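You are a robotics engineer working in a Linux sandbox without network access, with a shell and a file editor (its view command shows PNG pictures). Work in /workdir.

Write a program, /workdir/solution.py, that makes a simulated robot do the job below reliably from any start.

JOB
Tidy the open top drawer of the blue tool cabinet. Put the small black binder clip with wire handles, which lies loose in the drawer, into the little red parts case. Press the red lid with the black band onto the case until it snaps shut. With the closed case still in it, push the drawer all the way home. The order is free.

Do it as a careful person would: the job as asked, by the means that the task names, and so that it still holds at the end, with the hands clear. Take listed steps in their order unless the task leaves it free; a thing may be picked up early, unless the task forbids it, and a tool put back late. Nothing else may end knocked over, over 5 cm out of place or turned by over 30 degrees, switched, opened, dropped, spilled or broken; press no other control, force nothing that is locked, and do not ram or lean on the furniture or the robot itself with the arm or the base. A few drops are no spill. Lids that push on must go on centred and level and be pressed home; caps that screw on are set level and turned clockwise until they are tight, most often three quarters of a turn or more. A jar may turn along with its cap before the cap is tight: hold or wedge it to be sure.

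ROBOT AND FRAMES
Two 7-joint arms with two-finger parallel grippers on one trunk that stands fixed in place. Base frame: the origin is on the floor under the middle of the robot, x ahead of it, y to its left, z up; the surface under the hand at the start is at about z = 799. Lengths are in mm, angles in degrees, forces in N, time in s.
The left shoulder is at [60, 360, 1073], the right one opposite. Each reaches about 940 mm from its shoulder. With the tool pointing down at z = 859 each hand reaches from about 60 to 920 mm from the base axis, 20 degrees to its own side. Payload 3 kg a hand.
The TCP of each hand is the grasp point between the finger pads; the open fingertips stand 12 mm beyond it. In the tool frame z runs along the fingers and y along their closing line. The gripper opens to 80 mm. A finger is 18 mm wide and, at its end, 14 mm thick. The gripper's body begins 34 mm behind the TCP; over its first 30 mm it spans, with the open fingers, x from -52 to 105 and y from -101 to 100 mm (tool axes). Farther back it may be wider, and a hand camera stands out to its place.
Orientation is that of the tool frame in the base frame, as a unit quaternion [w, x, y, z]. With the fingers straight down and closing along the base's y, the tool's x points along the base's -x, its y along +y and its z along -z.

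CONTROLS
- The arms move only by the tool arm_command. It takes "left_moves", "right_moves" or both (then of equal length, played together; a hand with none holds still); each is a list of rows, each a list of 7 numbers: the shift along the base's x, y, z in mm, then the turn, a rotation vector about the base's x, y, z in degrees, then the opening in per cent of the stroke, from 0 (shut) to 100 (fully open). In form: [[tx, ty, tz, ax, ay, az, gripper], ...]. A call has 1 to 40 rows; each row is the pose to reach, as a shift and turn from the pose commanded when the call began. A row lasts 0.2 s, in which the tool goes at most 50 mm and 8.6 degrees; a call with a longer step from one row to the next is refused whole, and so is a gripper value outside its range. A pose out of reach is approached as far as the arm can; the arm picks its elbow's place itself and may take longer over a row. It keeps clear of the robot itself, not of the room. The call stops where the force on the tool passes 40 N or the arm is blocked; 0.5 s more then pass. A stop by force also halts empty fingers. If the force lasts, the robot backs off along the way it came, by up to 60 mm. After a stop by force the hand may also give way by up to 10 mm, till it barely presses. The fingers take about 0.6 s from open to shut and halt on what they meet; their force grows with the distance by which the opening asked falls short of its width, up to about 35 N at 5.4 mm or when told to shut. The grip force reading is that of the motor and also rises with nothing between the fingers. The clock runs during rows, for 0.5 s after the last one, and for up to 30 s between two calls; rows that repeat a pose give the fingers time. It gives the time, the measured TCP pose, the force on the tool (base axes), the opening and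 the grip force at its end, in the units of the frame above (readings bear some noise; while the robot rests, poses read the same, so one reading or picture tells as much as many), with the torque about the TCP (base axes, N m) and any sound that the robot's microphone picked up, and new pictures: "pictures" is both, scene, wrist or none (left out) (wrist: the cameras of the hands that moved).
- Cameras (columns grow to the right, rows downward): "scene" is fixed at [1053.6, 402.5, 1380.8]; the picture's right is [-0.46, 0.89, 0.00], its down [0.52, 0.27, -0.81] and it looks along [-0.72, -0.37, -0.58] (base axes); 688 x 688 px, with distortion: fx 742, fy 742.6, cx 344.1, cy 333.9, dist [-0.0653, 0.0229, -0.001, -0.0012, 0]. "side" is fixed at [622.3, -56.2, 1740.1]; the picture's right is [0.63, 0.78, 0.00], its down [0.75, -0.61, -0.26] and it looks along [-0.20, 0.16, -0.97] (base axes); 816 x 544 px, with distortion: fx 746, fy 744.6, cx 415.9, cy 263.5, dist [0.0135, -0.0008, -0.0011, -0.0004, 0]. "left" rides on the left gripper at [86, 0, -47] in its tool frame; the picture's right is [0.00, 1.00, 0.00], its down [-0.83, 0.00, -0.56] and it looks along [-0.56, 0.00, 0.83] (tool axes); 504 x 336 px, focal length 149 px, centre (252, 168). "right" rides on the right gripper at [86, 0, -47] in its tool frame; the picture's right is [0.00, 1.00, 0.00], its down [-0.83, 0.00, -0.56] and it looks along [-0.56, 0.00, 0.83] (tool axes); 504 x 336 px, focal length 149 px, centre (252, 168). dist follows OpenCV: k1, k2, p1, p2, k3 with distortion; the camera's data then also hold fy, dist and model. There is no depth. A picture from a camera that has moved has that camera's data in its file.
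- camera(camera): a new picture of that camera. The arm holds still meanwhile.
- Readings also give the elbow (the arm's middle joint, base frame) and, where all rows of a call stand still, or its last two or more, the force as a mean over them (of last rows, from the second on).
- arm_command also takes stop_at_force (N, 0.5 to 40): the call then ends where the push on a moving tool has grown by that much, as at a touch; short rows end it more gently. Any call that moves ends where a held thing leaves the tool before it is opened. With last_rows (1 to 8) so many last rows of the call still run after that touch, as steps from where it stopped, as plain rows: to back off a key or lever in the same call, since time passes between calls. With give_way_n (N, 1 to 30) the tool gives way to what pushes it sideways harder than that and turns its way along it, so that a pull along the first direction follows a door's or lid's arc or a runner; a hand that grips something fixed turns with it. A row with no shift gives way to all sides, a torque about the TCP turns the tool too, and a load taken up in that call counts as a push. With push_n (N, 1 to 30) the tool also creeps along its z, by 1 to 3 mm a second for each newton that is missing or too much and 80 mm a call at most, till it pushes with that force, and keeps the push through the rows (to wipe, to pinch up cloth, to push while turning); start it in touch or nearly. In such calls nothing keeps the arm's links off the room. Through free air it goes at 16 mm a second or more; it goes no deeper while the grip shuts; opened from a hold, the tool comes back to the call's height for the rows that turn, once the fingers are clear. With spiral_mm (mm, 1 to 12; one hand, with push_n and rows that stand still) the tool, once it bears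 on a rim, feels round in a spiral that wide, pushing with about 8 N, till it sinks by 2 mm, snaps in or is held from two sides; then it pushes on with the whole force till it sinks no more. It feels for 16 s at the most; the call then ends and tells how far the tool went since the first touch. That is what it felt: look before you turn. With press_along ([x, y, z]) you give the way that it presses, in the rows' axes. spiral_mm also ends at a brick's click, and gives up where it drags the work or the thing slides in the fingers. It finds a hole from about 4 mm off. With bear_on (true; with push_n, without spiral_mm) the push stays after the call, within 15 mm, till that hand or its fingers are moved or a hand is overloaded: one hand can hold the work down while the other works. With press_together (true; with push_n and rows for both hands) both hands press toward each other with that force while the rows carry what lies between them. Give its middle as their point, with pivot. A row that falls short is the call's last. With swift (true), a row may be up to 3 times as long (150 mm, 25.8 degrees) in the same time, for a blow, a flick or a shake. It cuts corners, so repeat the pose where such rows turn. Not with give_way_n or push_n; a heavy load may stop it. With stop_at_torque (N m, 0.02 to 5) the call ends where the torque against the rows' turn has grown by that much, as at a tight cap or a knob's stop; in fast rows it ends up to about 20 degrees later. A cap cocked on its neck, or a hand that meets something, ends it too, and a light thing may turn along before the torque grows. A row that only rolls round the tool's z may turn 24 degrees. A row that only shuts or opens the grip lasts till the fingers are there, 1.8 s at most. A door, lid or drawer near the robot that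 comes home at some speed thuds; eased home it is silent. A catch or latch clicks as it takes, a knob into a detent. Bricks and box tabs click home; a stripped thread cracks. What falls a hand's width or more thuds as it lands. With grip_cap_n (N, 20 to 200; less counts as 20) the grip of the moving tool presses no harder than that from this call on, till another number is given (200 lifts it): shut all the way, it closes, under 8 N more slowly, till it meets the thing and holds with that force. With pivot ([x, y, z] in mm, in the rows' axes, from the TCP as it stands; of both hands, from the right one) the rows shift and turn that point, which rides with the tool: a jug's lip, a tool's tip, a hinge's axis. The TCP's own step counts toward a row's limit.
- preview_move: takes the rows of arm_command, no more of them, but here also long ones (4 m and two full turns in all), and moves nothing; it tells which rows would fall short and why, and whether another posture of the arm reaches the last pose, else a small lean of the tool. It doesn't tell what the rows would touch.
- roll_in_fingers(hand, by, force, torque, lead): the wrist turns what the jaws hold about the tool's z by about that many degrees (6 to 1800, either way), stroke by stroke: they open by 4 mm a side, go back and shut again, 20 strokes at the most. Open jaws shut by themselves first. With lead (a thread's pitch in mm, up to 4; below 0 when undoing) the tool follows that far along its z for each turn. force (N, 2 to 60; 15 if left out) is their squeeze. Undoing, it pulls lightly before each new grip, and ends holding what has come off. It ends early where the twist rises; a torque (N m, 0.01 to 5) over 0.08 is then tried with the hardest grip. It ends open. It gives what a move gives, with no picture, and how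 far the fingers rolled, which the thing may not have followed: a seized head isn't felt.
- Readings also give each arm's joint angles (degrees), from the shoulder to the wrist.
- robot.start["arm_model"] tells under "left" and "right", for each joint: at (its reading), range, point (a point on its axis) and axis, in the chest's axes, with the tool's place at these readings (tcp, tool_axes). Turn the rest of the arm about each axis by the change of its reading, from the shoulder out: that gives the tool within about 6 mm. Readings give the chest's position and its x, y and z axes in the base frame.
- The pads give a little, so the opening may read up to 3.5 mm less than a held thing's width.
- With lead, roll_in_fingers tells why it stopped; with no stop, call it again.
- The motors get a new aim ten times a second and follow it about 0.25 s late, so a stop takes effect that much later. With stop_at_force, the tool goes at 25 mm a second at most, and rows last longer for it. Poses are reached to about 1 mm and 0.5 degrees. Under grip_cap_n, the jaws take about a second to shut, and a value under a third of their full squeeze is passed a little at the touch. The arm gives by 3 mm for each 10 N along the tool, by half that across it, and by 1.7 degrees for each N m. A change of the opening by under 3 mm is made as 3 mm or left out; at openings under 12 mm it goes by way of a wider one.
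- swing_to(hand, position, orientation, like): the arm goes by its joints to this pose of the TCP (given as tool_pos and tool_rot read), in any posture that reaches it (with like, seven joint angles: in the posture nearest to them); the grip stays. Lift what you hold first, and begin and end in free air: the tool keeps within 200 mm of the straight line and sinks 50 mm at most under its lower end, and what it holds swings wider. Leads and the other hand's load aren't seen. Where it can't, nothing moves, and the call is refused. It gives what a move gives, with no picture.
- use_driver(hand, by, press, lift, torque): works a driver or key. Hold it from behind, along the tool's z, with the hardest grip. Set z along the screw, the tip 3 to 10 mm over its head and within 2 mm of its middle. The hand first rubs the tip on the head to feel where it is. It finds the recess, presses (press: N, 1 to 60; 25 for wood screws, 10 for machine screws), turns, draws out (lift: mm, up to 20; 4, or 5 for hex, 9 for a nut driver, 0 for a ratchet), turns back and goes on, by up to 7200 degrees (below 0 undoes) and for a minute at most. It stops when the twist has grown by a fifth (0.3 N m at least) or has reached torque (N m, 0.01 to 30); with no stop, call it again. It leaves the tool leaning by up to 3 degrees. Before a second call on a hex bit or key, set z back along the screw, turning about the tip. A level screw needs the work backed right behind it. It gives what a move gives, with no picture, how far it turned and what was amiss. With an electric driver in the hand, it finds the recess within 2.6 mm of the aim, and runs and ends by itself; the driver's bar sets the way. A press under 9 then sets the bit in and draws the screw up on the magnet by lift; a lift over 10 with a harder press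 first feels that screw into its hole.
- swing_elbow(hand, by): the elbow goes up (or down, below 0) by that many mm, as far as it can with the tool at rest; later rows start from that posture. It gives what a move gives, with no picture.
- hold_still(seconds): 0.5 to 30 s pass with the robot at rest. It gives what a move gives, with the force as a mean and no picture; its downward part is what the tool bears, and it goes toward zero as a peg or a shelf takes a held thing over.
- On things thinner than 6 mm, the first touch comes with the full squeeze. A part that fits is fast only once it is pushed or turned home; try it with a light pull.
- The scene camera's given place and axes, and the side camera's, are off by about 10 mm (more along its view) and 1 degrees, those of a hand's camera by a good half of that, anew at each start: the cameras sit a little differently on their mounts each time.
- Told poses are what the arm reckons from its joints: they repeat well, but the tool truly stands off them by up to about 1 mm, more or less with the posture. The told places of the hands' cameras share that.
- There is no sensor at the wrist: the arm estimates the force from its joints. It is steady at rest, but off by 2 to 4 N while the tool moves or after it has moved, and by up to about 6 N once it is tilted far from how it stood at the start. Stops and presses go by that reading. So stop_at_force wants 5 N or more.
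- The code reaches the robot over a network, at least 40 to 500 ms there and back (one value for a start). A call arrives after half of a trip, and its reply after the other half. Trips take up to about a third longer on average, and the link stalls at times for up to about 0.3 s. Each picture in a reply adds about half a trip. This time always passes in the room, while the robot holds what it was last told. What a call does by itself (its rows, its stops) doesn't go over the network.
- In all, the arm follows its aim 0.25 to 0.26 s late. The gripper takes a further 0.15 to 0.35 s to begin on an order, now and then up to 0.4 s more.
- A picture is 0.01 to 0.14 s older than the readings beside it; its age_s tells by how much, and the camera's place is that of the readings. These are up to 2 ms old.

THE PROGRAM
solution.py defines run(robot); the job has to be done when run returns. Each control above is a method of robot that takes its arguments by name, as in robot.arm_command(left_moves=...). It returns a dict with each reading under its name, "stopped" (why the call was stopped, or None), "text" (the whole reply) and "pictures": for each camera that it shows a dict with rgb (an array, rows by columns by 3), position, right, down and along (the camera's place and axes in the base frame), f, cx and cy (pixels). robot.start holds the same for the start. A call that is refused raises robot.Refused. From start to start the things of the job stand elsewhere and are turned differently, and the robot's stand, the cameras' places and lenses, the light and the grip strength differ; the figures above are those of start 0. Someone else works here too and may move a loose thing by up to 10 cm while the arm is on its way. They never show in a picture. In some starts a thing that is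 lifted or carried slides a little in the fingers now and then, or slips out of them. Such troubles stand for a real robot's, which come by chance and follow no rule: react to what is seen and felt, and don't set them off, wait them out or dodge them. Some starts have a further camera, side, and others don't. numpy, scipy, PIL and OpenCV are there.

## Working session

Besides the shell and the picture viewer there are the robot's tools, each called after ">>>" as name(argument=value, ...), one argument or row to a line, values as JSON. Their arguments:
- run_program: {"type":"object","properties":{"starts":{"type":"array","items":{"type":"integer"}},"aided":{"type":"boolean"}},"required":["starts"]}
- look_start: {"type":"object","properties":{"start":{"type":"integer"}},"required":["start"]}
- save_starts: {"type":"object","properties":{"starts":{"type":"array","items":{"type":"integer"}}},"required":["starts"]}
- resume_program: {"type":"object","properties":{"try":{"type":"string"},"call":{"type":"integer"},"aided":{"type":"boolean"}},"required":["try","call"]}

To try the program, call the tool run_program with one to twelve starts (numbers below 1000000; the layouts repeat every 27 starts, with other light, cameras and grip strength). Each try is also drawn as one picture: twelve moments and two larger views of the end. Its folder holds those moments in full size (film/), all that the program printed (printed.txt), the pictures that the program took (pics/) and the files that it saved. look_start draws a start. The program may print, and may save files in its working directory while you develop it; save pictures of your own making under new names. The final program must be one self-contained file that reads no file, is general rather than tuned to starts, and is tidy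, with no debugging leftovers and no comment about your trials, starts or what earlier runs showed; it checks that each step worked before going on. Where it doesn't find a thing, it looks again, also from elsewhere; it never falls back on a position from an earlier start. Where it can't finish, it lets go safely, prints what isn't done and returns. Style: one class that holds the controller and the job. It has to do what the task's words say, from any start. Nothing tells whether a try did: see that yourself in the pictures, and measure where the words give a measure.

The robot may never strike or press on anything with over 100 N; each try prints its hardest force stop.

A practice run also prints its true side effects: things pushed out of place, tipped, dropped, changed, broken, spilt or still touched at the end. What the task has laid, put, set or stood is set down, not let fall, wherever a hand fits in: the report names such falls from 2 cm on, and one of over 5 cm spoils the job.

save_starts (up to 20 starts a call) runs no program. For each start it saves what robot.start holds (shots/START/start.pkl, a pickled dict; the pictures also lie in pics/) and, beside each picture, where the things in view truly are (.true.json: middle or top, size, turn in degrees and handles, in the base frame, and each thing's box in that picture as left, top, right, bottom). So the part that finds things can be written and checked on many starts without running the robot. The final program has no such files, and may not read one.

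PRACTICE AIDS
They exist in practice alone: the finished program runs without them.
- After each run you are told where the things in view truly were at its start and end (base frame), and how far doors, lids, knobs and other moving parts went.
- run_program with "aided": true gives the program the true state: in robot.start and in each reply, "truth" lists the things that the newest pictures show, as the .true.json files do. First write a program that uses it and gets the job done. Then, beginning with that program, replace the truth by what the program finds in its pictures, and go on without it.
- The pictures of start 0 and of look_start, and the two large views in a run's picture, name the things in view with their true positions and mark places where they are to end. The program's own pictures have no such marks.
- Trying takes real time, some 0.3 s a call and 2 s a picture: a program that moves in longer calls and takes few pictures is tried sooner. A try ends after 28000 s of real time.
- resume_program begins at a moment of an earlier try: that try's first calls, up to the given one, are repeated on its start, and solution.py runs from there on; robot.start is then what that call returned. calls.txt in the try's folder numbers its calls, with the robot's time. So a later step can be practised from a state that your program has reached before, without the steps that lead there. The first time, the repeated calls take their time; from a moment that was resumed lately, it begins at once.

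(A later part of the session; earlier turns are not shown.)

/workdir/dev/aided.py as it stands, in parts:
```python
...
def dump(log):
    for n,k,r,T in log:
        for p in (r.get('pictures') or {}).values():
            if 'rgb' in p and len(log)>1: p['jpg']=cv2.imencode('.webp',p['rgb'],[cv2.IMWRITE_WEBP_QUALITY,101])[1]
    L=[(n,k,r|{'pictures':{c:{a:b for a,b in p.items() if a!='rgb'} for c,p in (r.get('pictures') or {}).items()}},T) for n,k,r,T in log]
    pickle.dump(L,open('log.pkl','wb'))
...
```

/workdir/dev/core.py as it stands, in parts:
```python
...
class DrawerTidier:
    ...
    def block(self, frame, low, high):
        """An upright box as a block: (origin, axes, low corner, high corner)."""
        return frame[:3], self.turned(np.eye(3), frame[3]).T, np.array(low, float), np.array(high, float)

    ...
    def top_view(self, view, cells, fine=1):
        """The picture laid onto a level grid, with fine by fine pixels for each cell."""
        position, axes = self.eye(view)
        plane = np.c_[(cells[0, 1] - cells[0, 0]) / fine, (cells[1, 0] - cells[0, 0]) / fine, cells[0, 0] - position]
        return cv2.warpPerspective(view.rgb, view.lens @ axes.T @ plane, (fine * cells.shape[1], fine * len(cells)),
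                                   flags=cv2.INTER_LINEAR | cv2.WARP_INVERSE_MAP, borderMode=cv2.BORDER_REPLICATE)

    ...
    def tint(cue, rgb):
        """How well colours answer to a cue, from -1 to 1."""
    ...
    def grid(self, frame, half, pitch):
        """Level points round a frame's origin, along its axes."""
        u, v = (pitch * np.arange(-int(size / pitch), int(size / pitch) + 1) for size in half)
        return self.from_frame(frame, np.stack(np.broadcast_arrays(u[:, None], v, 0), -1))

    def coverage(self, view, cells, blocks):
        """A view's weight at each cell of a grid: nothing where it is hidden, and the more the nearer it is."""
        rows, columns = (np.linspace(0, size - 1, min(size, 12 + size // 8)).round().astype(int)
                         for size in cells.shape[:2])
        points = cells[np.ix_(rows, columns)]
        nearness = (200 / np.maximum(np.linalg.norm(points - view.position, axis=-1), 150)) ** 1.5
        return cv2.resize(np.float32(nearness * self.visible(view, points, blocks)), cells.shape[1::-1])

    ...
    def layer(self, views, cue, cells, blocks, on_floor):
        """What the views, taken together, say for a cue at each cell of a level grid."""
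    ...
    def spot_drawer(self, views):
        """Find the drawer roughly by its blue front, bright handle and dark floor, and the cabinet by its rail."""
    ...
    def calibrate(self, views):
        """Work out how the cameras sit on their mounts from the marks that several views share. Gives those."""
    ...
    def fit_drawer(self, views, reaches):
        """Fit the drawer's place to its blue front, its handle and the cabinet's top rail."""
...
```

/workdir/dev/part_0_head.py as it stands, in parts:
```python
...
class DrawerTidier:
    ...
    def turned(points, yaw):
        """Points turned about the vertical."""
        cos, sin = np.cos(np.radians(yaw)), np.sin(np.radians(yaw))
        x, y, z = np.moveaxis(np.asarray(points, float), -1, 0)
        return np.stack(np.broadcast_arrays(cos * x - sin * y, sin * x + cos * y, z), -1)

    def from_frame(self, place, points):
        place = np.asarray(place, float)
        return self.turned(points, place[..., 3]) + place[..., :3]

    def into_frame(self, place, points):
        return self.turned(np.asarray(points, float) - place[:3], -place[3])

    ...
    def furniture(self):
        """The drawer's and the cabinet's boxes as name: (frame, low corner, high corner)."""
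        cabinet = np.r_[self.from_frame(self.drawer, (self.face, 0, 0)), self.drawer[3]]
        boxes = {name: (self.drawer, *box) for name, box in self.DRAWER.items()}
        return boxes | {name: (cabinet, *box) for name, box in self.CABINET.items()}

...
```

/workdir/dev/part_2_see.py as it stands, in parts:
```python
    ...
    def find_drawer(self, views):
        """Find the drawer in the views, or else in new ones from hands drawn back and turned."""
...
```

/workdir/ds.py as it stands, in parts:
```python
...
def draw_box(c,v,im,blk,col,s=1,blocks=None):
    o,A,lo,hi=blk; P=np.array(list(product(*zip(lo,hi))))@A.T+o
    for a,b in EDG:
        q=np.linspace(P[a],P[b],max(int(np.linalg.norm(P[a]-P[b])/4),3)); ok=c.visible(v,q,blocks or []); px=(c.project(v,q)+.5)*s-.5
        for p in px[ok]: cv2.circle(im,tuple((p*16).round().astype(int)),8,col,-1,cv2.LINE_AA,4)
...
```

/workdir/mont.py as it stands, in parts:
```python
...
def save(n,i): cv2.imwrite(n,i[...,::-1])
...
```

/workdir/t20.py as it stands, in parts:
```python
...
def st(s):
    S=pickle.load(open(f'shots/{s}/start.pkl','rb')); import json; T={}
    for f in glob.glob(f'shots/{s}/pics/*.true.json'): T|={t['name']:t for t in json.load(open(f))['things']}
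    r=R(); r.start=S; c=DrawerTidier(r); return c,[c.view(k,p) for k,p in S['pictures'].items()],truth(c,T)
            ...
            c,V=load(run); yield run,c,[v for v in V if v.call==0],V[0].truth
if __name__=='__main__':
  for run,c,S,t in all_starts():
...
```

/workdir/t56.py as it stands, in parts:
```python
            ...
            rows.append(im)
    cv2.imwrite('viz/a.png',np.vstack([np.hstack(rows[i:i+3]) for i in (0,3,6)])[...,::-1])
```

```bash
cd /workdir; cat fake.py ds.py stub.py noside_stub.py dev/aided.py show.sh ed.py build.py; ls runs | tail -40
```

```text
"""kinematic stand-in for offline planning tests"""
from t20 import *
class Offline(DrawerTidier):
    def slide(s,hand,goal,step=40.,rest=0,**k):
        arm=s.arms[hand]; j=s.joints(hand); P=s.between([arm.pose,goal],8,3); tr=s.follow(hand,j,np.vstack([P,[goal]*3]))
        if tr is None: raise RuntimeError('IK')
        r=dict(s.reading); r[hand+'_joint angles']=tr[-1]; r[hand+'_tool_pos']=goal[:3]; x,y,z,w=Rotation.from_matrix(s.tool_axes(goal)).as_quat(); r[hand+'_tool_rot']=[w,x,y,z]; r[hand+'_grip_width']=arm.opening; r['stopped']=None
        s.reading=r; arm.pose=np.array(goal); arm.parked=False; return True
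    def look(s,cam):
        p=s.measured(cam); return SimpleNamespace(position=p[:3]+s.tool_axes(p)@s.HAND_CAMERA)
def offline(k,cls=Offline):
    c0,S,t=st(k); c=cls(c0.robot); c.robot.swing_elbow=lambda **k: dict(c.reading); c.drawer=t['drawer'].copy(); c.face=t['face']
    for n in('case','lid','clip'): c.things[n]=t[n]*[1,1,0,1]+[0,0,799,0]
    c.case_home=np.r_[c.into_frame(c.drawer,c.things['case'][:3]),c.things['case'][3]-c.drawer[3]]
    list(c.tour()); return c
def at(c,u,v,yaw): return np.r_[c.from_frame(c.drawer,(u,v,799)),c.drawer[3]+yaw]

def restore(run,call,cls=Offline):
    r=R(); r.start=undump(run)[0][2]; c=cls(r); S=pickle.load(open(f'runs/{run}/states.pkl','rb'))
    vars(c).update(S[max(k for k in S if k<=call)]); return c
def from_log(run,call,cls=Offline):
    L=undump(run); r=R(); r.start=L[0][2]; c=cls(r)
    for n,k,x,T in L[:call+1]:
        if 'left_tool_pos' in x: c.reading=x
    t=truth(c,T); c.drawer,c.face=t['drawer'],t['face']
    for n in('case','lid','clip'): c.things[n]=t[n]
    for h,a in c.arms.items():
        a.pose=c.measured(h); a.pose=c.aimed(h,a.pose)[0]; a.opening=c.gap(h); a.parked=abs(a.pose[1])>440 and a.pose[2]>1100
    return c
def where(c,p): return np.r_[c.into_frame(c.drawer,p[:3]),c.wrap(p[3]-c.drawer[3]),p[4:]]
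"""dataset helpers"""
import sys,pickle,glob,time; sys.path.insert(0,'/workdir/dev')
from aided import *
from mont import *
RUNS=['010_start0','011_start1','013_start2','010_start3','014_start31','013_start5','014_start33','013_start7','013_start8','013_start9','011_start10','014_start38','014_start39','014_start40','014_start41','011_start15','014_start43','013_start17','014_start45','011_start19']
class R: Refused=OSError
def truth(c,T):
    d=T['top tool cabinet drawer']; yaw=np.degrees(np.arctan2(-d['axis'][1],-d['axis'][0])); yaw=round(yaw/15)*15.
    o={'drawer':np.r_[np.array([*d['centre'][:2],0])+c.turned((-103,0,0),yaw),yaw],'face':d['now']-18.5}
    for k,n in NAMES.items():
        if k in T: o[n]=np.array([*T[k]['centre'][:2],T[k]['foot_top_z'][0],T[k]['yaw']]); o[n+'T']=T[k]
    return o
def load(run,cls=None):
    """controller + views (with .call, .truth)"""
    L=undump(run); r=R(); r.start=L[0][2]; c=(cls or DrawerTidier)(r); V=[]
    for i,(n,k,x,T) in enumerate(L):
        if 'left_tool_pos' in x: c.reading=x
        for cn,p in (x.get('pictures') or {}).items():
            v=c.view(cn,p); v.call=i; v.truth=truth(c,T) if T else None; v.reading=c.reading; V.append(v)
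    c.reading=L[0][2]; c.L=L
    return c,V
def survey_views(run,V):
    import re
    n=[int(m) for m in re.findall(r'\[(\d+) t=\d+\] views',open((glob.glob(f'/workdir/runs/{run}/log.txt')+[f'/workdir/runs/{run}/printed.txt'])[0]).read())][-1]
    return [v for v in V if v.call<=n]
EDG=[(a,b) for a in range(8) for b in range(a+1,8) if bin(a^b).count('1')==1]
def draw_box(c,v,im,blk,col,s=1,blocks=None):
    o,A,lo,hi=blk; P=np.array(list(product(*zip(lo,hi))))@A.T+o
    for a,b in EDG:
        q=np.linspace(P[a],P[b],max(int(np.linalg.norm(P[a]-P[b])/4),3)); ok=c.visible(v,q,blocks or []); px=(c.project(v,q)+.5)*s-.5
        for p in px[ok]: cv2.circle(im,tuple((p*16).round().astype(int)),8,col,-1,cv2.LINE_AA,4)
def img(v,s=1,g=0.7):
    im=(255*(v.rgb/255)**g).astype(np.uint8); return cv2.resize(im,None,fx=s,fy=s,interpolation=cv2.INTER_CUBIC)
def crop(c,v,P,half=40,out=300,g=0.55):
    u=c.project(v,np.asarray(P,float)); s=out/(2*half/c.pixel_size(v,np.asarray(P,float))); M=np.array([[s,0,out/2-s*u[0]],[0,s,out/2-s*u[1]]])
    im=cv2.warpAffine(v.rgb,M,(out,out),flags=cv2.INTER_CUBIC).clip(0,255)
    return (255*(im/255.)**g).astype(np.uint8),(lambda Q:c.project(v,Q)@M[:,:2].T+M[:,2])
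def draw_clip(c,im,f,place,stance,col=(0,255,0)):
    for pts,d,_ in c.clip_lines(stance):
        for p in f(c.from_frame(place,pts)): cv2.circle(im,tuple((p*16).round().astype(int)),20,col,-1,cv2.LINE_AA,4)
import sys; sys.path.insert(0,'/workdir/dev')
import aided
def run(robot): aided.go(robot)
import sys; sys.path.insert(0,'/workdir/dev')
import aided
class NoSide:
    def __init__(s,r):
        s.r=r; s.Refused=r.Refused; s.start=dict(r.start); s.start['pictures']={k:v for k,v in r.start['pictures'].items() if k!='side'}
    def __getattr__(s,n): return getattr(s.r,n)
def run(robot): aided.go(NoSide(robot))
import sys,pickle,time,traceback
from core import *
np.set_printoptions(precision=1,suppress=True,linewidth=160,legacy='1.25')
NAMES={'binder clip':'clip','red fuse case':'case','fuse case lid':'lid'}
STATES={}
class Rec:
    """records all replies"""
    def __init__(s,robot):
        s.r=robot; s.start=robot.start; s.Refused=robot.Refused; s.T={}; s.log=[]; s.rec('start',{},robot.start)
    def rec(s,n,k,r):
        for t in r.get('truth') or []: s.T[t['name']]=t
        s.log.append((n,k,r,dict(s.T)))
        for l in r['text'].split('\n'):
            if 'leant' in l or l.startswith('heard'): print('   [%d] !!'%(len(s.log)-1),l)
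        if r.get('stopped') and 'as was asked' not in r['stopped']: print('   [%d] !!'%(len(s.log)-1),r['stopped'][:130])
        return r
    def __getattr__(s,n): return lambda **k: s.rec(n,k,getattr(s.r,n)(**k))
class Logged(DrawerTidier):
    """the real controller; truth (if any) is only printed"""
    def where(s,p): return np.r_[s.into_frame(s.drawer,p[:3]),s.wrap(p[3]-s.drawer[3]),p[4:]]
    def say(s,*a): print('[%d t=%.0f]'%(len(s.robot.log)-1,s.reading['time']),*a)
    def err(s,name,p):
        t=s.robot.T.get([k for k,v in NAMES.items() if v==name][0])
        if t is None or p is None: return ''
        return 'err %s z%d tilt %d'%(np.r_[p[:2]-t['centre'][:2],s.wrap(p[3]-t['yaw'],360 if name=='clip' else 180)].round().astype(int),t['foot_top_z'][0],t['tilt'])
    def survey(s):
        super().survey(); s.say('surveyed',s.drawer,round(s.face),len(s.marks),'home',s.case_home)
    def find_drawer(s,v):
        super().find_drawer(v); s.say('drawer',s.drawer,round(s.face))
    def look(s,cam):
        f=s.face; v=super().look(cam)
        if f!=s.face: s.say('DRAWER SLID',round(f-s.face,1))
        return v
    def sight(s,name,views):
        s.last=None; r=super().sight(name,views); s.say('found' if r else 'NOT FOUND',name,s.where(s.things[name])[[0,1,3]] if r else '',s.stance if name=='clip' else '',s.last,s.err(name,s.things.get(name))); return r
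    def examine_clip(s,views,frame,half,stances):
        s.sc=[] if list(stances)!=['standing'] else s.sc; r=super().examine_clip(views,frame,half,stances); s.last=' '.join(s.sc)+' z%d'%frame[2]; return r
    def locate_red(s,*a):
        r=super().locate_red(*a); s.last='%.2f'%r[0]; return r
    def locate_clip(s,*a,**k):
        r=super().locate_clip(*a,**k); s.sc=getattr(s,'sc',[])[-2:]+['%.2f'%r[0]]; s.last=s.sc; return r
    def doubt(s,name):
        s.say('DOUBT',name,s.last,s.err(name,s.things[name])); return super().doubt(name)
    def confirm(s,name,view):
        p=super().confirm(name,view); s.say('  conf',name,s.last,s.err(name,p)); return p
    def look_into_case(s):
        s.last=None; r=super().look_into_case(); s.say('in case',r,'done' if s.done['clip'] else '',s.last,s.robot.T.get('binder clip',{}).get('foot_top_z','')); return r
    def pick_up(s,name,grip,*a):
        s.say('pick',name,grip.hand,s.where(grip.pose),'w',grip.width); return super().pick_up(name,grip,*a)
    def close_in(s,name,plan):
        if hasattr(plan,'onward'): s.say(('stroke' if not hasattr(plan,'pinch') else 'drag' if plan.pinch is None else 'pinch%d'%plan.pinch),name,s.where(s.things[name])[[0,1,3]],plan.hand,s.where(plan.pose),'open',plan.opening,'by',s.turned(plan.onward[0][:3],-s.drawer[3]))
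        return super().close_in(name,plan)
    def seat_pose(s,view,hand,grip,place):
        p=super().seat_pose(view,hand,grip,place); q=s.carried(grip.pose,place,s.things['case']+(0,0,40,0)); s.say('  seat',s.where(p),'vs blind',s.turned((p-q)[:3],-p[3])); return p
    def lower_lid(s,hand,seat):
        r=super().lower_lid(hand,seat); s.seat=seat
        if not r: s.say('  EARLY',(s.measured(hand)-seat)[:3])
        return r
    def press_home(s,hand):
        r=super().press_home(hand); s.say('  pressed',r,(s.measured(hand)-s.seat)[:3]); return r
    def set_down(s,plan):
        s.say('set down',s.where(plan.pose)); return super().set_down(plan)
    def open_wider(s):
        r=super().open_wider(); s.say('OPEN WIDER',r,round(s.face),s.robot.T.get('top tool cabinet drawer',{}).get('now')); return r
    def step(s):
        import copy
        d={k:v for k,v in vars(s).items() if k not in('robot','reading','troubles')}
        STATES[len(s.robot.log)-1]=copy.deepcopy(d)|{'reading':{k:v for k,v in s.reading.items() if k!='pictures'}}
        return super().step()
    def sweep(s,*a):
        r=super().sweep(*a); s.say('SWEEP',*a,r); return r
    def slide_off(s,p):
        s.say('SLIDE OFF',s.last,s.err('lid',p)); return super().slide_off(p)
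    def shut_drawer(s):
        s.say('shut'); return super().shut_drawer()
def dump(log):
    for n,k,r,T in log:
        for p in (r.get('pictures') or {}).values():
            if 'rgb' in p and len(log)>1: p['jpg']=cv2.imencode('.webp',p['rgb'],[cv2.IMWRITE_WEBP_QUALITY,101])[1]
    L=[(n,k,r|{'pictures':{c:{a:b for a,b in p.items() if a!='rgb'} for c,p in (r.get('pictures') or {}).items()}},T) for n,k,r,T in log]
    pickle.dump(L,open('log.pkl','wb'))
def undump(run):
    L=pickle.load(open(f'/workdir/runs/{run}/log.pkl','rb'))
    for n,k,r,T in L:
        for p in (r.get('pictures') or {}).values():
            if 'jpg' in p: p['rgb']=cv2.imdecode(p.pop('jpg'),1)
    return L
def go(robot,cls=Logged,resume=None):
    import contextlib
    rec=Rec(robot); t0=time.process_time()
    with open('log.txt','w',buffering=1) as f, contextlib.redirect_stdout(f):
        try:
            if resume:
                rec.start=undump(resume[0])[0][2]
            c=cls(rec)
            if resume:
                vars(c).update(pickle.load(open(f'/workdir/runs/{resume[0]}/states.pkl','rb'))[resume[1]])
            c.run()
        except Exception: traceback.print_exc(file=sys.stdout)
    T=open('log.txt').read()
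    print(T.strip().split('\n')[-1][:150],'| setbacks',T.count('Setback'),'leant',T.count('leant'),'cpu %.0f s'%(time.process_time()-t0))
    dump(rec.log); pickle.dump(STATES,open('states.pkl','wb'))
#!/bin/bash
# show.sh RUN [lines] [extra filter]
for d in runs/$1_start*; do echo "== $d"; grep -v "heard\| conf \|\] shut\|\] drawer\|pressed True\| seat \|^{${3:+\\|$3}" $d/log.txt | sed 's/  */ /g; s/ 799\.//; s/ t=[0-9]*//; s/z799 tilt 0//' | cut -c1-140 | head -${2:-30}; done
class Ed:
    def __init__(s,part): 
        import glob; s.p=glob.glob(f'/workdir/dev/*{part}*.py')[0]; s.s=open(s.p).read()
    def rep(s,a,b):
        assert s.s.count(a)==1,(s.s.count(a),a); s.s=s.s.replace(a,b); s.save(); return s
    def between(s,a,b,new):
        i=s.s.index(a); j=s.s.index(b,i); s.s=s.s[:i]+new+s.s[j:]; s.save(); return s
    def save(s): open(s.p,'w').write(s.s)
import glob
open('/workdir/dev/core.py','w').write(''.join(open(f).read() for f in sorted(glob.glob('/workdir/dev/part_*.py'))))
036_start84
036_start85
036_start86
036_start87
036_start88
036_start89
036_start90
036_start91
036_start92
037_start88
038_start88
039_start100
039_start115
039_start142
039_start169
039_start93
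039_start94
039_start95
039_start96
039_start97
039_start98
039_start99
040_start96
041_start109
041_start113
041_start114
041_start116
041_start117
041_start118
042_start20
042_start21
042_start22
042_start23
042_start24
042_start25
042_start26
042_start500007
042_start612345
042_start731001
043_start26
```

```bash
cd /workdir; cat t20.py | head -30; ls shots | wc -l; cat > t67.py <<'EOF'
from fake import *
import os
from multiprocessing import Pool
KS=sorted(int(k) for k in os.listdir('shots') if os.path.exists(f'shots/{k}/start.pkl'))
def one(a):
    k,side=a
    c,V,t=st(k)
    if not side:
        if not any(v.camera=='side' for v in V): return None
        V=[v for v in V if v.camera!='side']
    t0=time.process_time()
    try:
        c.spot_drawer(V); c.calibrate(V); s=c.spot_drawer(V); e0=c.into_frame(t['drawer'],c.drawer[:3])[:2]; c.fit_drawer(V,(15,8,4))
    except Exception as e: return k,side,repr(e)
    e=c.into_frame(t['drawer'],c.drawer[:3])[:2]
    return k,side,len(V),s,*e0,*e,c.drawer[3]-t['drawer'][3],c.face-t['face'],time.process_time()-t0
if __name__=='__main__':
    with Pool(2) as p: R_=[r for r in p.map(one,[(k,s) for k in KS for s in (1,0)],chunksize=4) if r]
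    pickle.dump(R_,open(sys.argv[1],'wb'))
    A=np.array([r for r in R_ if len(r)>3]); print(len(A),[r for r in R_ if len(r)==3])
    print('abs pct 50/90/100'); print(np.percentile(abs(A[:,3:]),[50,90,100],axis=0))
    np.set_printoptions(precision=2)
    for r in A:
        if abs(r[6:8]).max()>12 or abs(r[8])>1.5 or abs(r[9])>12 or r[3]<0.3: print(int(r[0]),int(r[0])%27,r[1:])
EOF
time OMP_NUM_THREADS=1 timeout 560 python3 t67.py o67a.pkl
```

```text
from ds import *
def st(s):
    S=pickle.load(open(f'shots/{s}/start.pkl','rb')); import json; T={}
    for f in glob.glob(f'shots/{s}/pics/*.true.json'): T|={t['name']:t for t in json.load(open(f))['things']}
    r=R(); r.start=S; c=DrawerTidier(r); return c,[c.view(k,p) for k,p in S['pictures'].items()],truth(c,T)
def all_starts():
    for s in range(20): yield (s,*st(s))
    for run in RUNS:
        if int(run.split('t')[-1])>26:
            c,V=load(run); yield run,c,[v for v in V if v.call==0],V[0].truth
if __name__=='__main__':
  for run,c,S,t in all_starts():
    t0=time.time(); o=[]
    for vs in (S,[v for v in S if v.camera!='side']):
        s,p=c.spot_drawer(vs); o+=[round(float(s),2),np.r_[c.into_frame(t['drawer'],p[:3])[:2],p[3]-t['drawer'][3]]]
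    print(run,*o,round(time.time()-t0,1))
120
240 []
abs pct 50/90/100
[[  0.7   6.    4.    2.3   2.3   0.2   1.7   1.2]
 [  0.8  12.   10.3   5.9   6.5   0.4   5.    1.4]
 [  0.8 580.  328.  507.8 326.4  89.8 152.2   1.5]]
20 20 [  0.     3.     0.41 580.   328.   507.79 326.41 -89.8   33.97   1.08]
26 26 [ 1.    4.    0.43 11.58 62.    4.68 57.47 -0.3   1.27  1.29]
26 26 [  0.     3.     0.34 333.76  26.02 327.68  16.8    0.62 -30.72   0.93]
323 26 [  0.     3.     0.29 328.79  28.   335.64  26.07   0.1   52.45   1.03]
350 26 [   1.      4.      0.33  338.83   22.85  358.16   32.24   -0.42 -152.23    1.2 ]
1084 4 [   0.      3.      0.32  336.71   32.    354.76   37.3    -0.53 -135.85    0.91]
1135 1 [ 0.    3.    0.54 19.61 -0.17 14.12  0.51 -0.62 -0.59  1.03]
1139 5 [  0.     3.     0.49   7.   -23.     2.38 -16.38   0.06  -0.88   0.99]
real	2m30.739s
user	4m47.993s
sys	0m6.547s
```

```bash
cd /workdir; cat mont.py; cat > t68.py <<'EOF'
from fake import *
rows=[]
for a in sys.argv[1:]:
    k=int(a.rstrip('n')); c,V,t=st(k)
    if a.endswith('n'): V=[v for v in V if v.camera!='side']
    try: c.find_drawer(V)
    except Exception as e: print(k,repr(e))
    row=[]
    for v in sorted(V,key=lambda v:v.camera):
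        im=img(v,1,0.8)
        for n in('panel','handle','rail'): draw_box(c,v,im,c.block(*c.furniture()[n]),(255,255,0))
        im=cv2.resize(im,None,fx=330/im.shape[0],fy=330/im.shape[0],interpolation=cv2.INTER_AREA); cv2.putText(im,f'{a} {v.camera}',(5,20),0,0.6,(255,0,0),2); row.append(im)
    row=np.hstack(row); rows.append(np.pad(row,((0,0),(0,1830-row.shape[1]),(0,0))))
cv2.imwrite('viz/a.png',np.vstack(rows)[...,::-1])
EOF
python3 t68.py 20n 26n 323n 350 1084n
```

```text
import sys,pickle,numpy as np,cv2
def mont(ims,cols,w=None):
    if w: ims=[cv2.resize(i,(w,int(i.shape[0]*w/i.shape[1])),interpolation=cv2.INTER_AREA if w<i.shape[1] else cv2.INTER_CUBIC) for i in ims]
    H=max(i.shape[0] for i in ims);W=max(i.shape[1] for i in ims)
    R=(len(ims)+cols-1)//cols
    o=np.zeros((R*H,cols*W,3),np.uint8)
    for k,i in enumerate(ims):
        o[k//cols*H:k//cols*H+i.shape[0],k%cols*W:k%cols*W+i.shape[1]]=i
    return o
def lab(i,t):
    i=np.ascontiguousarray(i).copy(); cv2.putText(i,str(t),(5,22),0,0.7,(255,255,0),2); return i
def save(n,i): cv2.imwrite(n,i[...,::-1])
if __name__=='__main__':
  for cam,w in(('scene',400),('side',400),('left',400),('right',400)):
    ims=[lab(pickle.load(open(f'shots/{s}/start.pkl','rb'))['pictures'][cam]['rgb'],s) for s in range(20)]
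    print(cam,set(i.shape for i in ims))
    save(f'viz/m_{cam}.png',mont(ims,5,w))
```

View /workdir/viz/a.png

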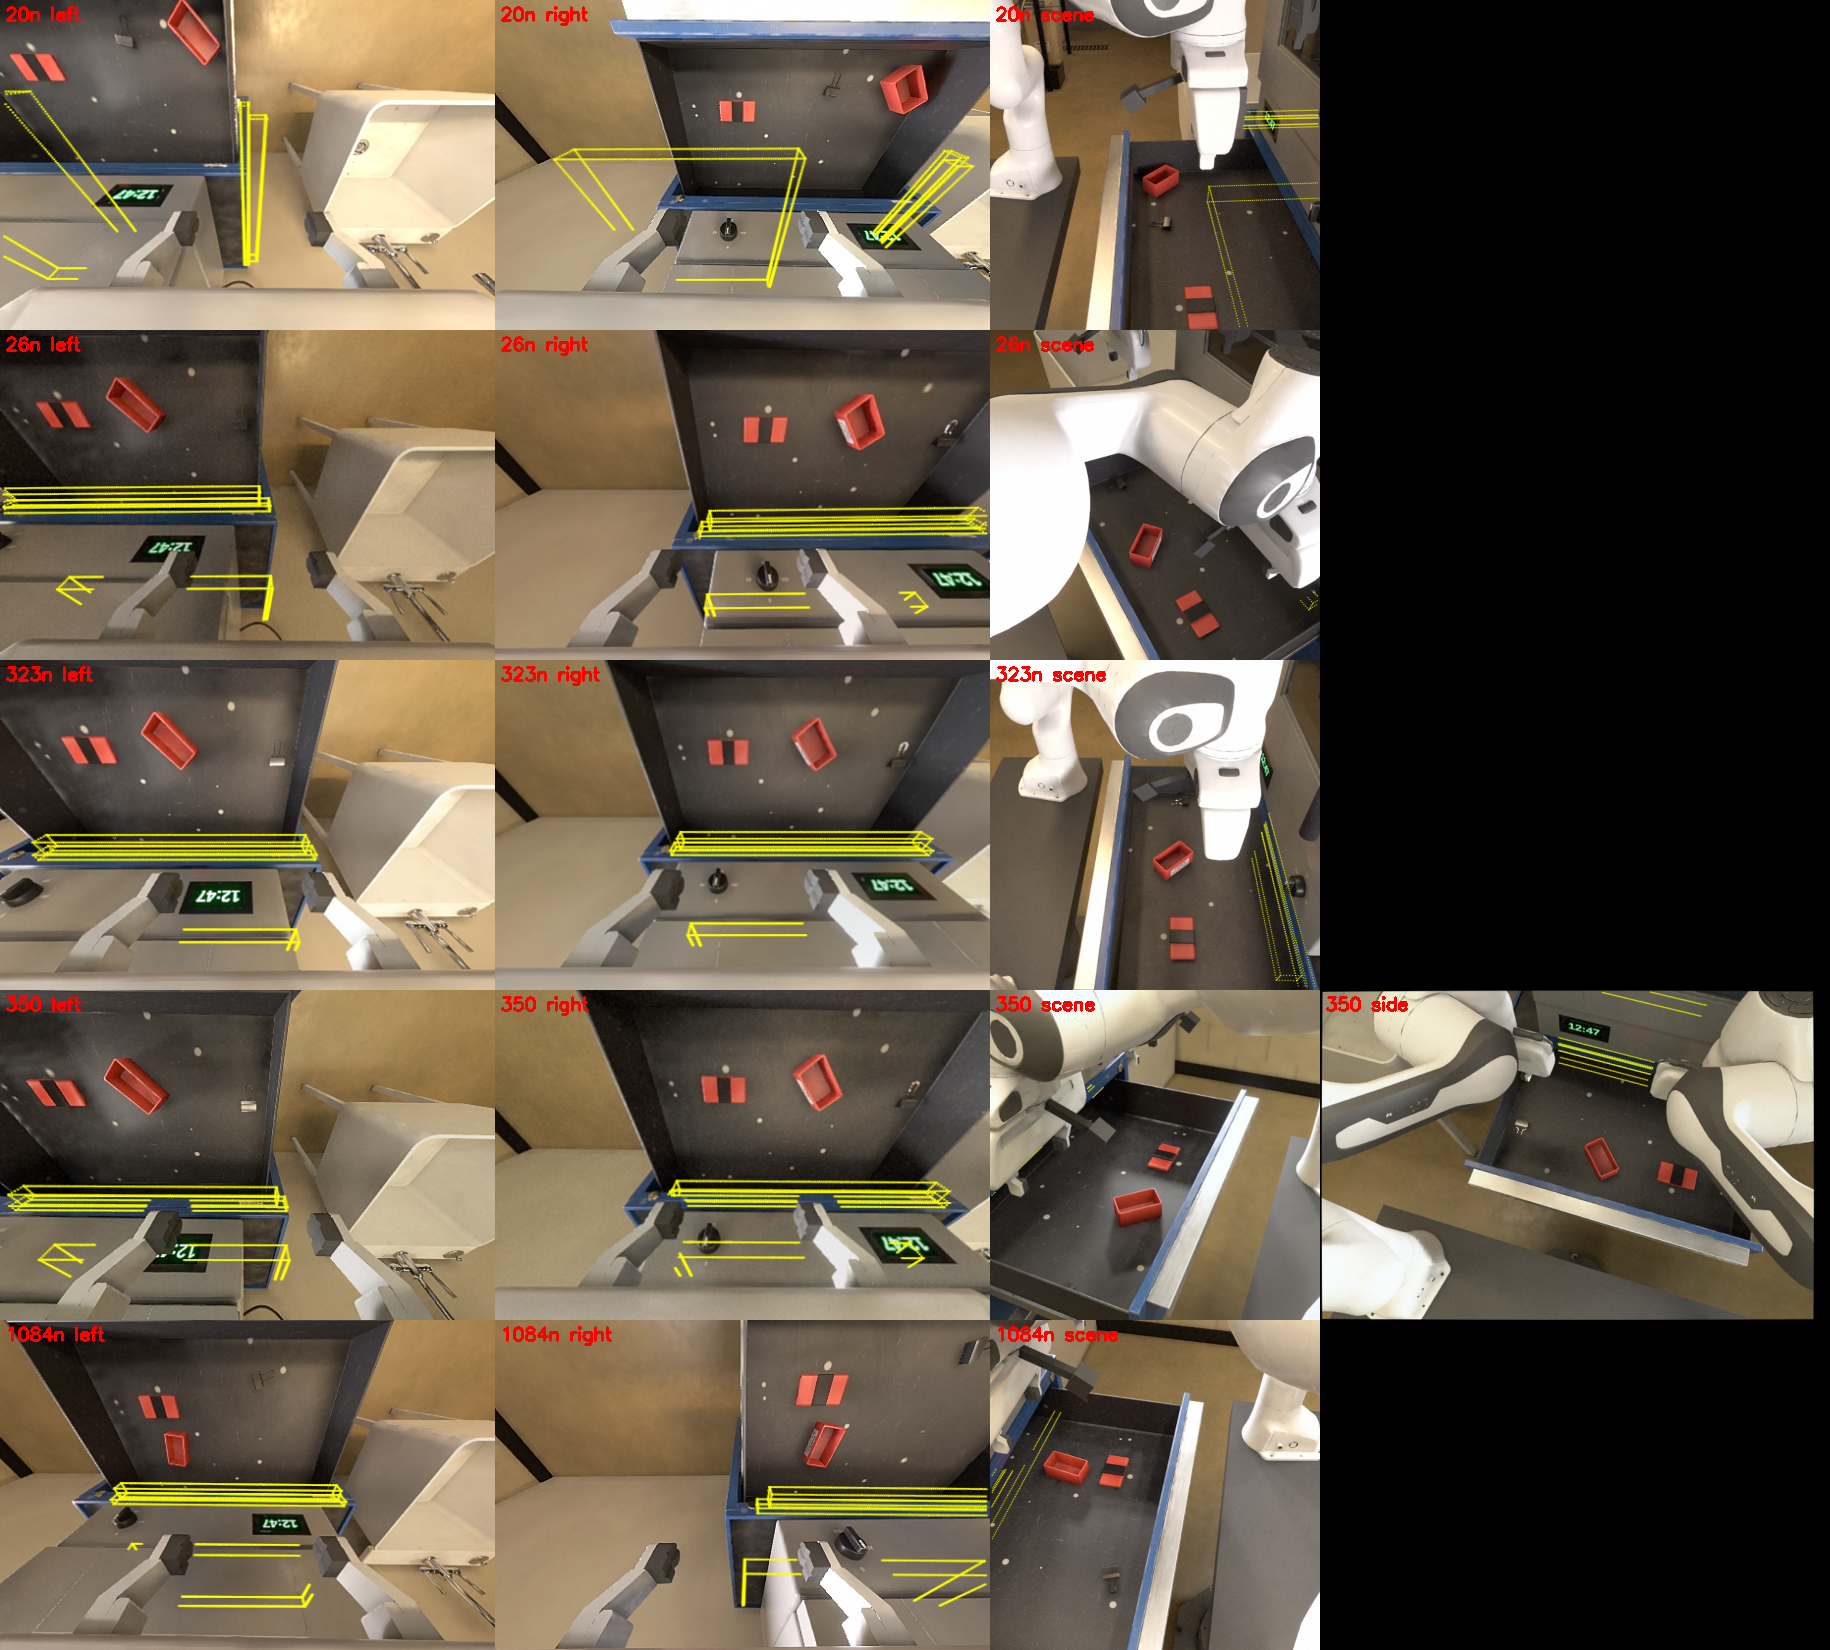

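```bash
cd /workdir
cat > t69.py <<'EOF'
"""coarse scan: true vs best false score for several priors/templates"""
from fake import *
import os
from multiprocessing import Pool
KS=sorted(int(k) for k in os.listdir('shots') if os.path.exists(f'shots/{k}/start.pkl'))
def row(u, v, z, count): return [(u, a, z) for a in np.linspace(-v, v, count)]
PARTS=[("blue", 1, row(-11, 306, 930, 25)), ("blue", -1, row(-11, 328, 930, 2) + row(-11, 345, 930, 2)),
       ("blue", -1, row(-32, 280, 930, 15)), ("light", 1, row(-28, 282, 930, 15) + row(-45, 282, 930, 15)),
       ("light", -1, row(30, 280, 900, 8) + row(120, 280, 900, 8) + row(210, 280, 900, 8)),
       ("blue", -1, row(30, 280, 900, 8) + row(120, 280, 900, 8) + row(210, 280, 900, 8))]
W={'old':[.3,.1,.1,.25,.25,0],'h':[.3,.05,.05,.35,.25,0]}
def one(a):
    k,side=a
    c,V,t=st(k)
    if not side: V=[v for v in V if v.camera!='side']
    pitch=8; reach=48; frame=np.array([450.,0,0,0]); cells=c.grid(frame,np.add((400,450),reach*pitch),pitch); rows,cols=np.array(cells.shape[:2])-2*reach
    raw={}
    for cue,z in {(p[0],p[2][0][2]) for p in PARTS}:
        raw[cue,z]=[(c.coverage(v,cells+(0,0,z),()),c.tint(cue,c.top_view(v,cells+(0,0,z)))) for v in V]
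    out={}
    ctr=cells[reach:reach+rows,reach:reach+cols]; L=c.into_frame(t['drawer'],ctr)
    for name,(pw,prior) in {'p.1':(1,.1),'p.02':(1,.02),'sq':(.5,.05),'flat':(0,.1)}.items():
        lay={key:sum((w**pw)*(w>0)*e for w,e in r)/(sum((w**pw)*(w>0) for w,e in r)+prior) for key,r in raw.items()}
        best={n:[-9,-9] for n in W}
        for yaw in range(-90,91,3):
            S=[]
            for cue,sg,pts in PARTS:
                cor=(c.turned(pts,yaw)[:,:2]/pitch).round().astype(int)+reach; l=lay[cue,pts[0][2]]
                S.append(sg*sum(l[i:i+rows,j:j+cols] for i,j in cor)/len(cor))
            near=(abs(L[...,0])<45)&(abs(L[...,1])<400)&(abs(yaw-t['drawer'][3])<12)
            for n,w in W.items():
                s=sum(a*b for a,b in zip(w,S))
                if near.any(): best[n][0]=max(best[n][0],s[near].max())
                best[n][1]=max(best[n][1],s[~near].max())
        for n in W: out[name+' '+n]=best[n]
    return k,side,out
if __name__=='__main__':
    with Pool(2) as p: R_=p.map(one,[(k,s) for k in KS for s in (1,0)],chunksize=4)
    np.set_printoptions(precision=2)
    for n in R_[0][2]:
        A=np.array([r[2][n] for r in R_]); m=A[:,0]-A[:,1]; o=m.argsort()[:5]
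        print(n,'true',np.percentile(A[:,0],[0,2,10,50]),'false',np.percentile(A[:,1],[50,90,100]),'margin',[(R_[i][0],R_[i][1],round(float(m[i]),2)) for i in o])
EOF
time OMP_NUM_THREADS=1 timeout 560 python3 t69.py
```

```text
p.1 old true [0.25 0.34 0.42 0.59] false [0.27 0.31 0.44] margin [(26, 0, -0.03), (1117, 0, -0.02), (1132, 1, 0.01), (18, 0, 0.02), (350, 1, 0.02)]
p.1 h true [0.23 0.33 0.41 0.59] false [0.23 0.28 0.43] margin [(1117, 0, 0.01), (4, 1, 0.06), (4, 0, 0.08), (1103, 0, 0.09), (350, 1, 0.09)]
p.02 old true [0.35 0.42 0.54 0.69] false [0.33 0.39 0.58] margin [(26, 0, -0.02), (350, 1, 0.02), (1117, 0, 0.04), (1132, 1, 0.04), (4, 1, 0.05)]
p.02 h true [0.33 0.4  0.53 0.68] false [0.28 0.34 0.54] margin [(4, 1, 0.06), (1117, 0, 0.06), (350, 1, 0.07), (1110, 0, 0.07), (1110, 1, 0.1)]
sq old true [0.34 0.42 0.53 0.66] false [0.31 0.36 0.56] margin [(26, 0, 0.01), (350, 1, 0.02), (4, 1, 0.06), (1132, 1, 0.06), (269, 1, 0.07)]
sq h true [0.3  0.39 0.52 0.66] false [0.27 0.33 0.5 ] margin [(1110, 1, 0.05), (1110, 0, 0.05), (350, 1, 0.08), (4, 1, 0.08), (1132, 1, 0.09)]
flat old true [0.37 0.41 0.53 0.65] false [0.3  0.36 0.53] margin [(350, 1, -0.02), (26, 0, 0.02), (1110, 1, 0.07), (1132, 1, 0.09), (323, 0, 0.1)]
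flat h true [0.33 0.39 0.51 0.64] false [0.27 0.34 0.48] margin [(1110, 1, 0.01), (1110, 0, 0.03), (1132, 1, 0.06), (350, 1, 0.06), (1159, 0, 0.07)]
real	0m37.251s
user	1m11.892s
sys	0m0.851s
```

```bash
cd /workdir; cat > t70.py <<'EOF'
from fake import *
rows=[]
for a in sys.argv[1:]:
    k=int(a.rstrip('n')); c,V,t=st(k)
    if a.endswith('n'): V=[v for v in V if v.camera!='side']
    row=[]
    fr=np.r_[c.from_frame(t['drawer'],(150,0,930)),t['drawer'][3]]; cells=c.grid(fr,(270,420),3.6)
    for v in sorted(V,key=lambda v:v.camera):
        top=c.top_view(v,cells); w=c.coverage(v,cells,())>0
        im=top.clip(0,255).astype(np.uint8); im[~w]//=3
        b=(c.tint('blue',top)+1)*127; l=(c.tint('light',top)+1)*127; m=np.dstack([l,l,np.maximum(b,l*.6)]).astype(np.uint8); m[~w]=(70,0,0)
        row.append(lab(np.hstack([im,m]),a+' '+v.camera))
    row=np.hstack(row); rows.append(np.pad(row,((0,3),(0,8*233-row.shape[1]),(0,0))))
save('viz/a.png',np.vstack(rows))
EOF
python3 t70.py 1117 1110 4 1132 350 26 1103 1159
```

```text
(no output)
```

View /workdir/viz/a.png

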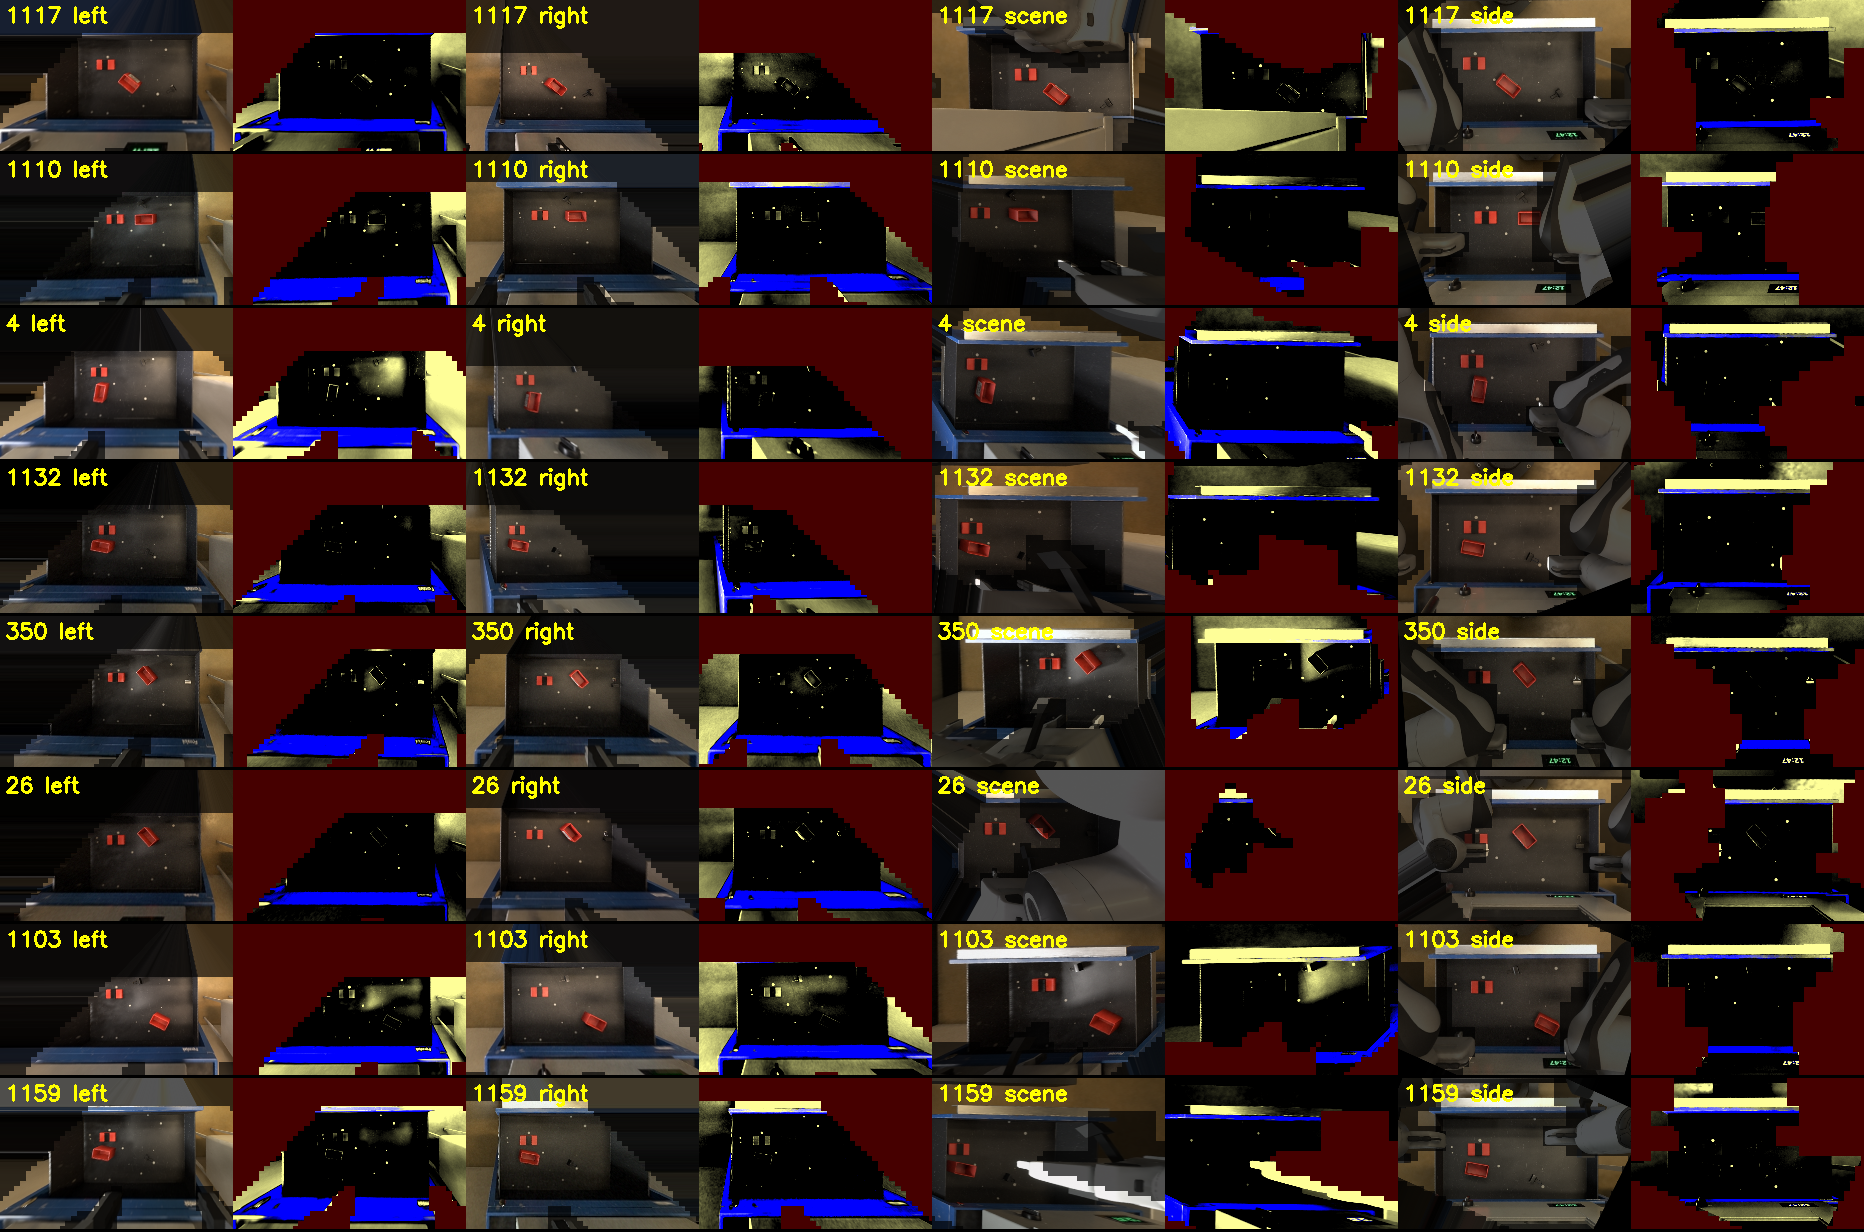

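```bash
cd /workdir; cat > t71.py <<'EOF'
"""coarse scan: rail-first and joint margins"""
from fake import *
import os
from multiprocessing import Pool
KS=sorted(int(k) for k in os.listdir('shots') if os.path.exists(f'shots/{k}/start.pkl'))
def row(u, v, z, count): return [(u, a, z) for a in np.linspace(-v, v, count)]
mouth=row(-40,280,900,8)+row(-120,280,900,8)+row(-200,280,900,8)
RAIL=[("blue",1,row(0,325,940,14)),("blue",1,row(0,325,964,14)),("blue",-1,row(0,280,922,14)),("blue",-1,row(0,230,990,14)),
      ("blue",-1,row(0,360,952,2)+row(0,390,952,2)),("light",-1,mouth),("blue",-1,mouth)]
def front(f): return [("blue", 1, row(-11-f, 306, 930, 25)), ("blue", -1, row(-32-f, 280, 930, 15)), ("light", 1, row(-28-f, 282, 930, 15) + row(-45-f, 282, 930, 15))]
W={'a':[.25,.25,.12,.12,.06,.1,.1],'b':[.25,.25,.2,.1,0,.2,0]}
def one(a):
    k,side=a
    c,V,t=st(k)
    if not side: V=[v for v in V if v.camera!='side']
    pitch=8; reach=70; frame=np.array([700.,0,0,0]); cells=c.grid(frame,np.add((400,500),reach*pitch),pitch); rows,cols=np.array(cells.shape[:2])-2*reach
    lay={(cue,z):c.layer(V,cue,cells+(0,0,z),(),False) for cue,z in {(p[0],p[2][0][2]) for p in RAIL+front(0)}}
    cab=np.r_[c.from_frame(t['drawer'],(t['face'],0,0)),t['drawer'][3]]
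    L=c.into_frame(cab,cells[reach:reach+rows,reach:reach+cols]); best={}
    for yaw in range(-90,91,3):
        def sc(P):
            S=[]
            for cue,sg,pts in P:
                cor=(c.turned(pts,yaw)[:,:2]/pitch).round().astype(int)+reach; l=lay[cue,pts[0][2]]
                S.append(sg*sum(l[i:i+rows,j:j+cols] for i,j in cor)/len(cor))
            return S
        S=sc(RAIL); F=np.max([sum(a*b for a,b in zip((.4,.15,.45),sc(front(f)))) for f in range(200,385,8)],0)
        near=(abs(L[...,0])<45)&(abs(L[...,1])<400)&(abs(yaw-cab[3])<12)
        for n,w in W.items():
            r=sum(a*b for a,b in zip(w,S))
            for m,s in ((n,r),(n+'+f',.7*r+.3*F)):
                b=best.setdefault(m,[-9,-9,None])
                if near.any() and s[near].max()>b[0]: b[0]=s[near].max(); b[2]=np.r_[L[near][s[near].argmax()][:2],yaw-cab[3]]
                b[1]=max(b[1],s[~near].max())
    return k,side,best,cab
if __name__=='__main__':
    with Pool(2) as p: R_=p.map(one,[(k,s) for k in KS for s in (1,0)],chunksize=4)
    np.set_printoptions(precision=2)
    C=np.array([r[3] for r in R_]); print(C.min(0),C.max(0))
    for n in R_[0][2]:
        A=np.array([r[2][n][:2] for r in R_]); m=A[:,0]-A[:,1]; o=m.argsort()[:5]
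        print(n,'true',np.percentile(A[:,0],[0,2,10,50]),'false',np.percentile(A[:,1],[50,90,100]),'margin',[(R_[i][0],R_[i][1],round(float(m[i]),2)) for i in o],'err',abs(np.array([r[2][n][2] for r in R_])).max(0))
EOF
time OMP_NUM_THREADS=1 timeout 570 python3 t71.py
```

```text
[ 609.5  -148.43    0.    -45.  ] [759.5  183.43   0.    45.  ]
a true [0.44 0.45 0.5  0.65] false [0.26 0.31 0.38] margin [(17, 0, 0.13), (0, 1, 0.15), (1123, 0, 0.16), (1135, 1, 0.17), (1135, 0, 0.17)] err [15.65 74.    3.  ]
a+f true [0.35 0.43 0.49 0.6 ] false [0.22 0.27 0.34] margin [(17, 0, 0.16), (1114, 1, 0.17), (24, 0, 0.17), (24, 1, 0.17), (17, 1, 0.18)] err [15.65 46.    3.  ]
b true [0.41 0.44 0.49 0.63] false [0.25 0.3  0.37] margin [(17, 0, 0.13), (17, 1, 0.15), (1114, 1, 0.16), (24, 0, 0.17), (1123, 0, 0.17)] err [15.65 82.    3.  ]
b+f true [0.33 0.42 0.48 0.59] false [0.22 0.27 0.34] margin [(17, 0, 0.14), (24, 1, 0.14), (1114, 1, 0.16), (24, 0, 0.16), (17, 1, 0.17)] err [15.65 50.91  3.  ]
real	1m52.876s
user	3m40.105s
sys	0m0.406s
```

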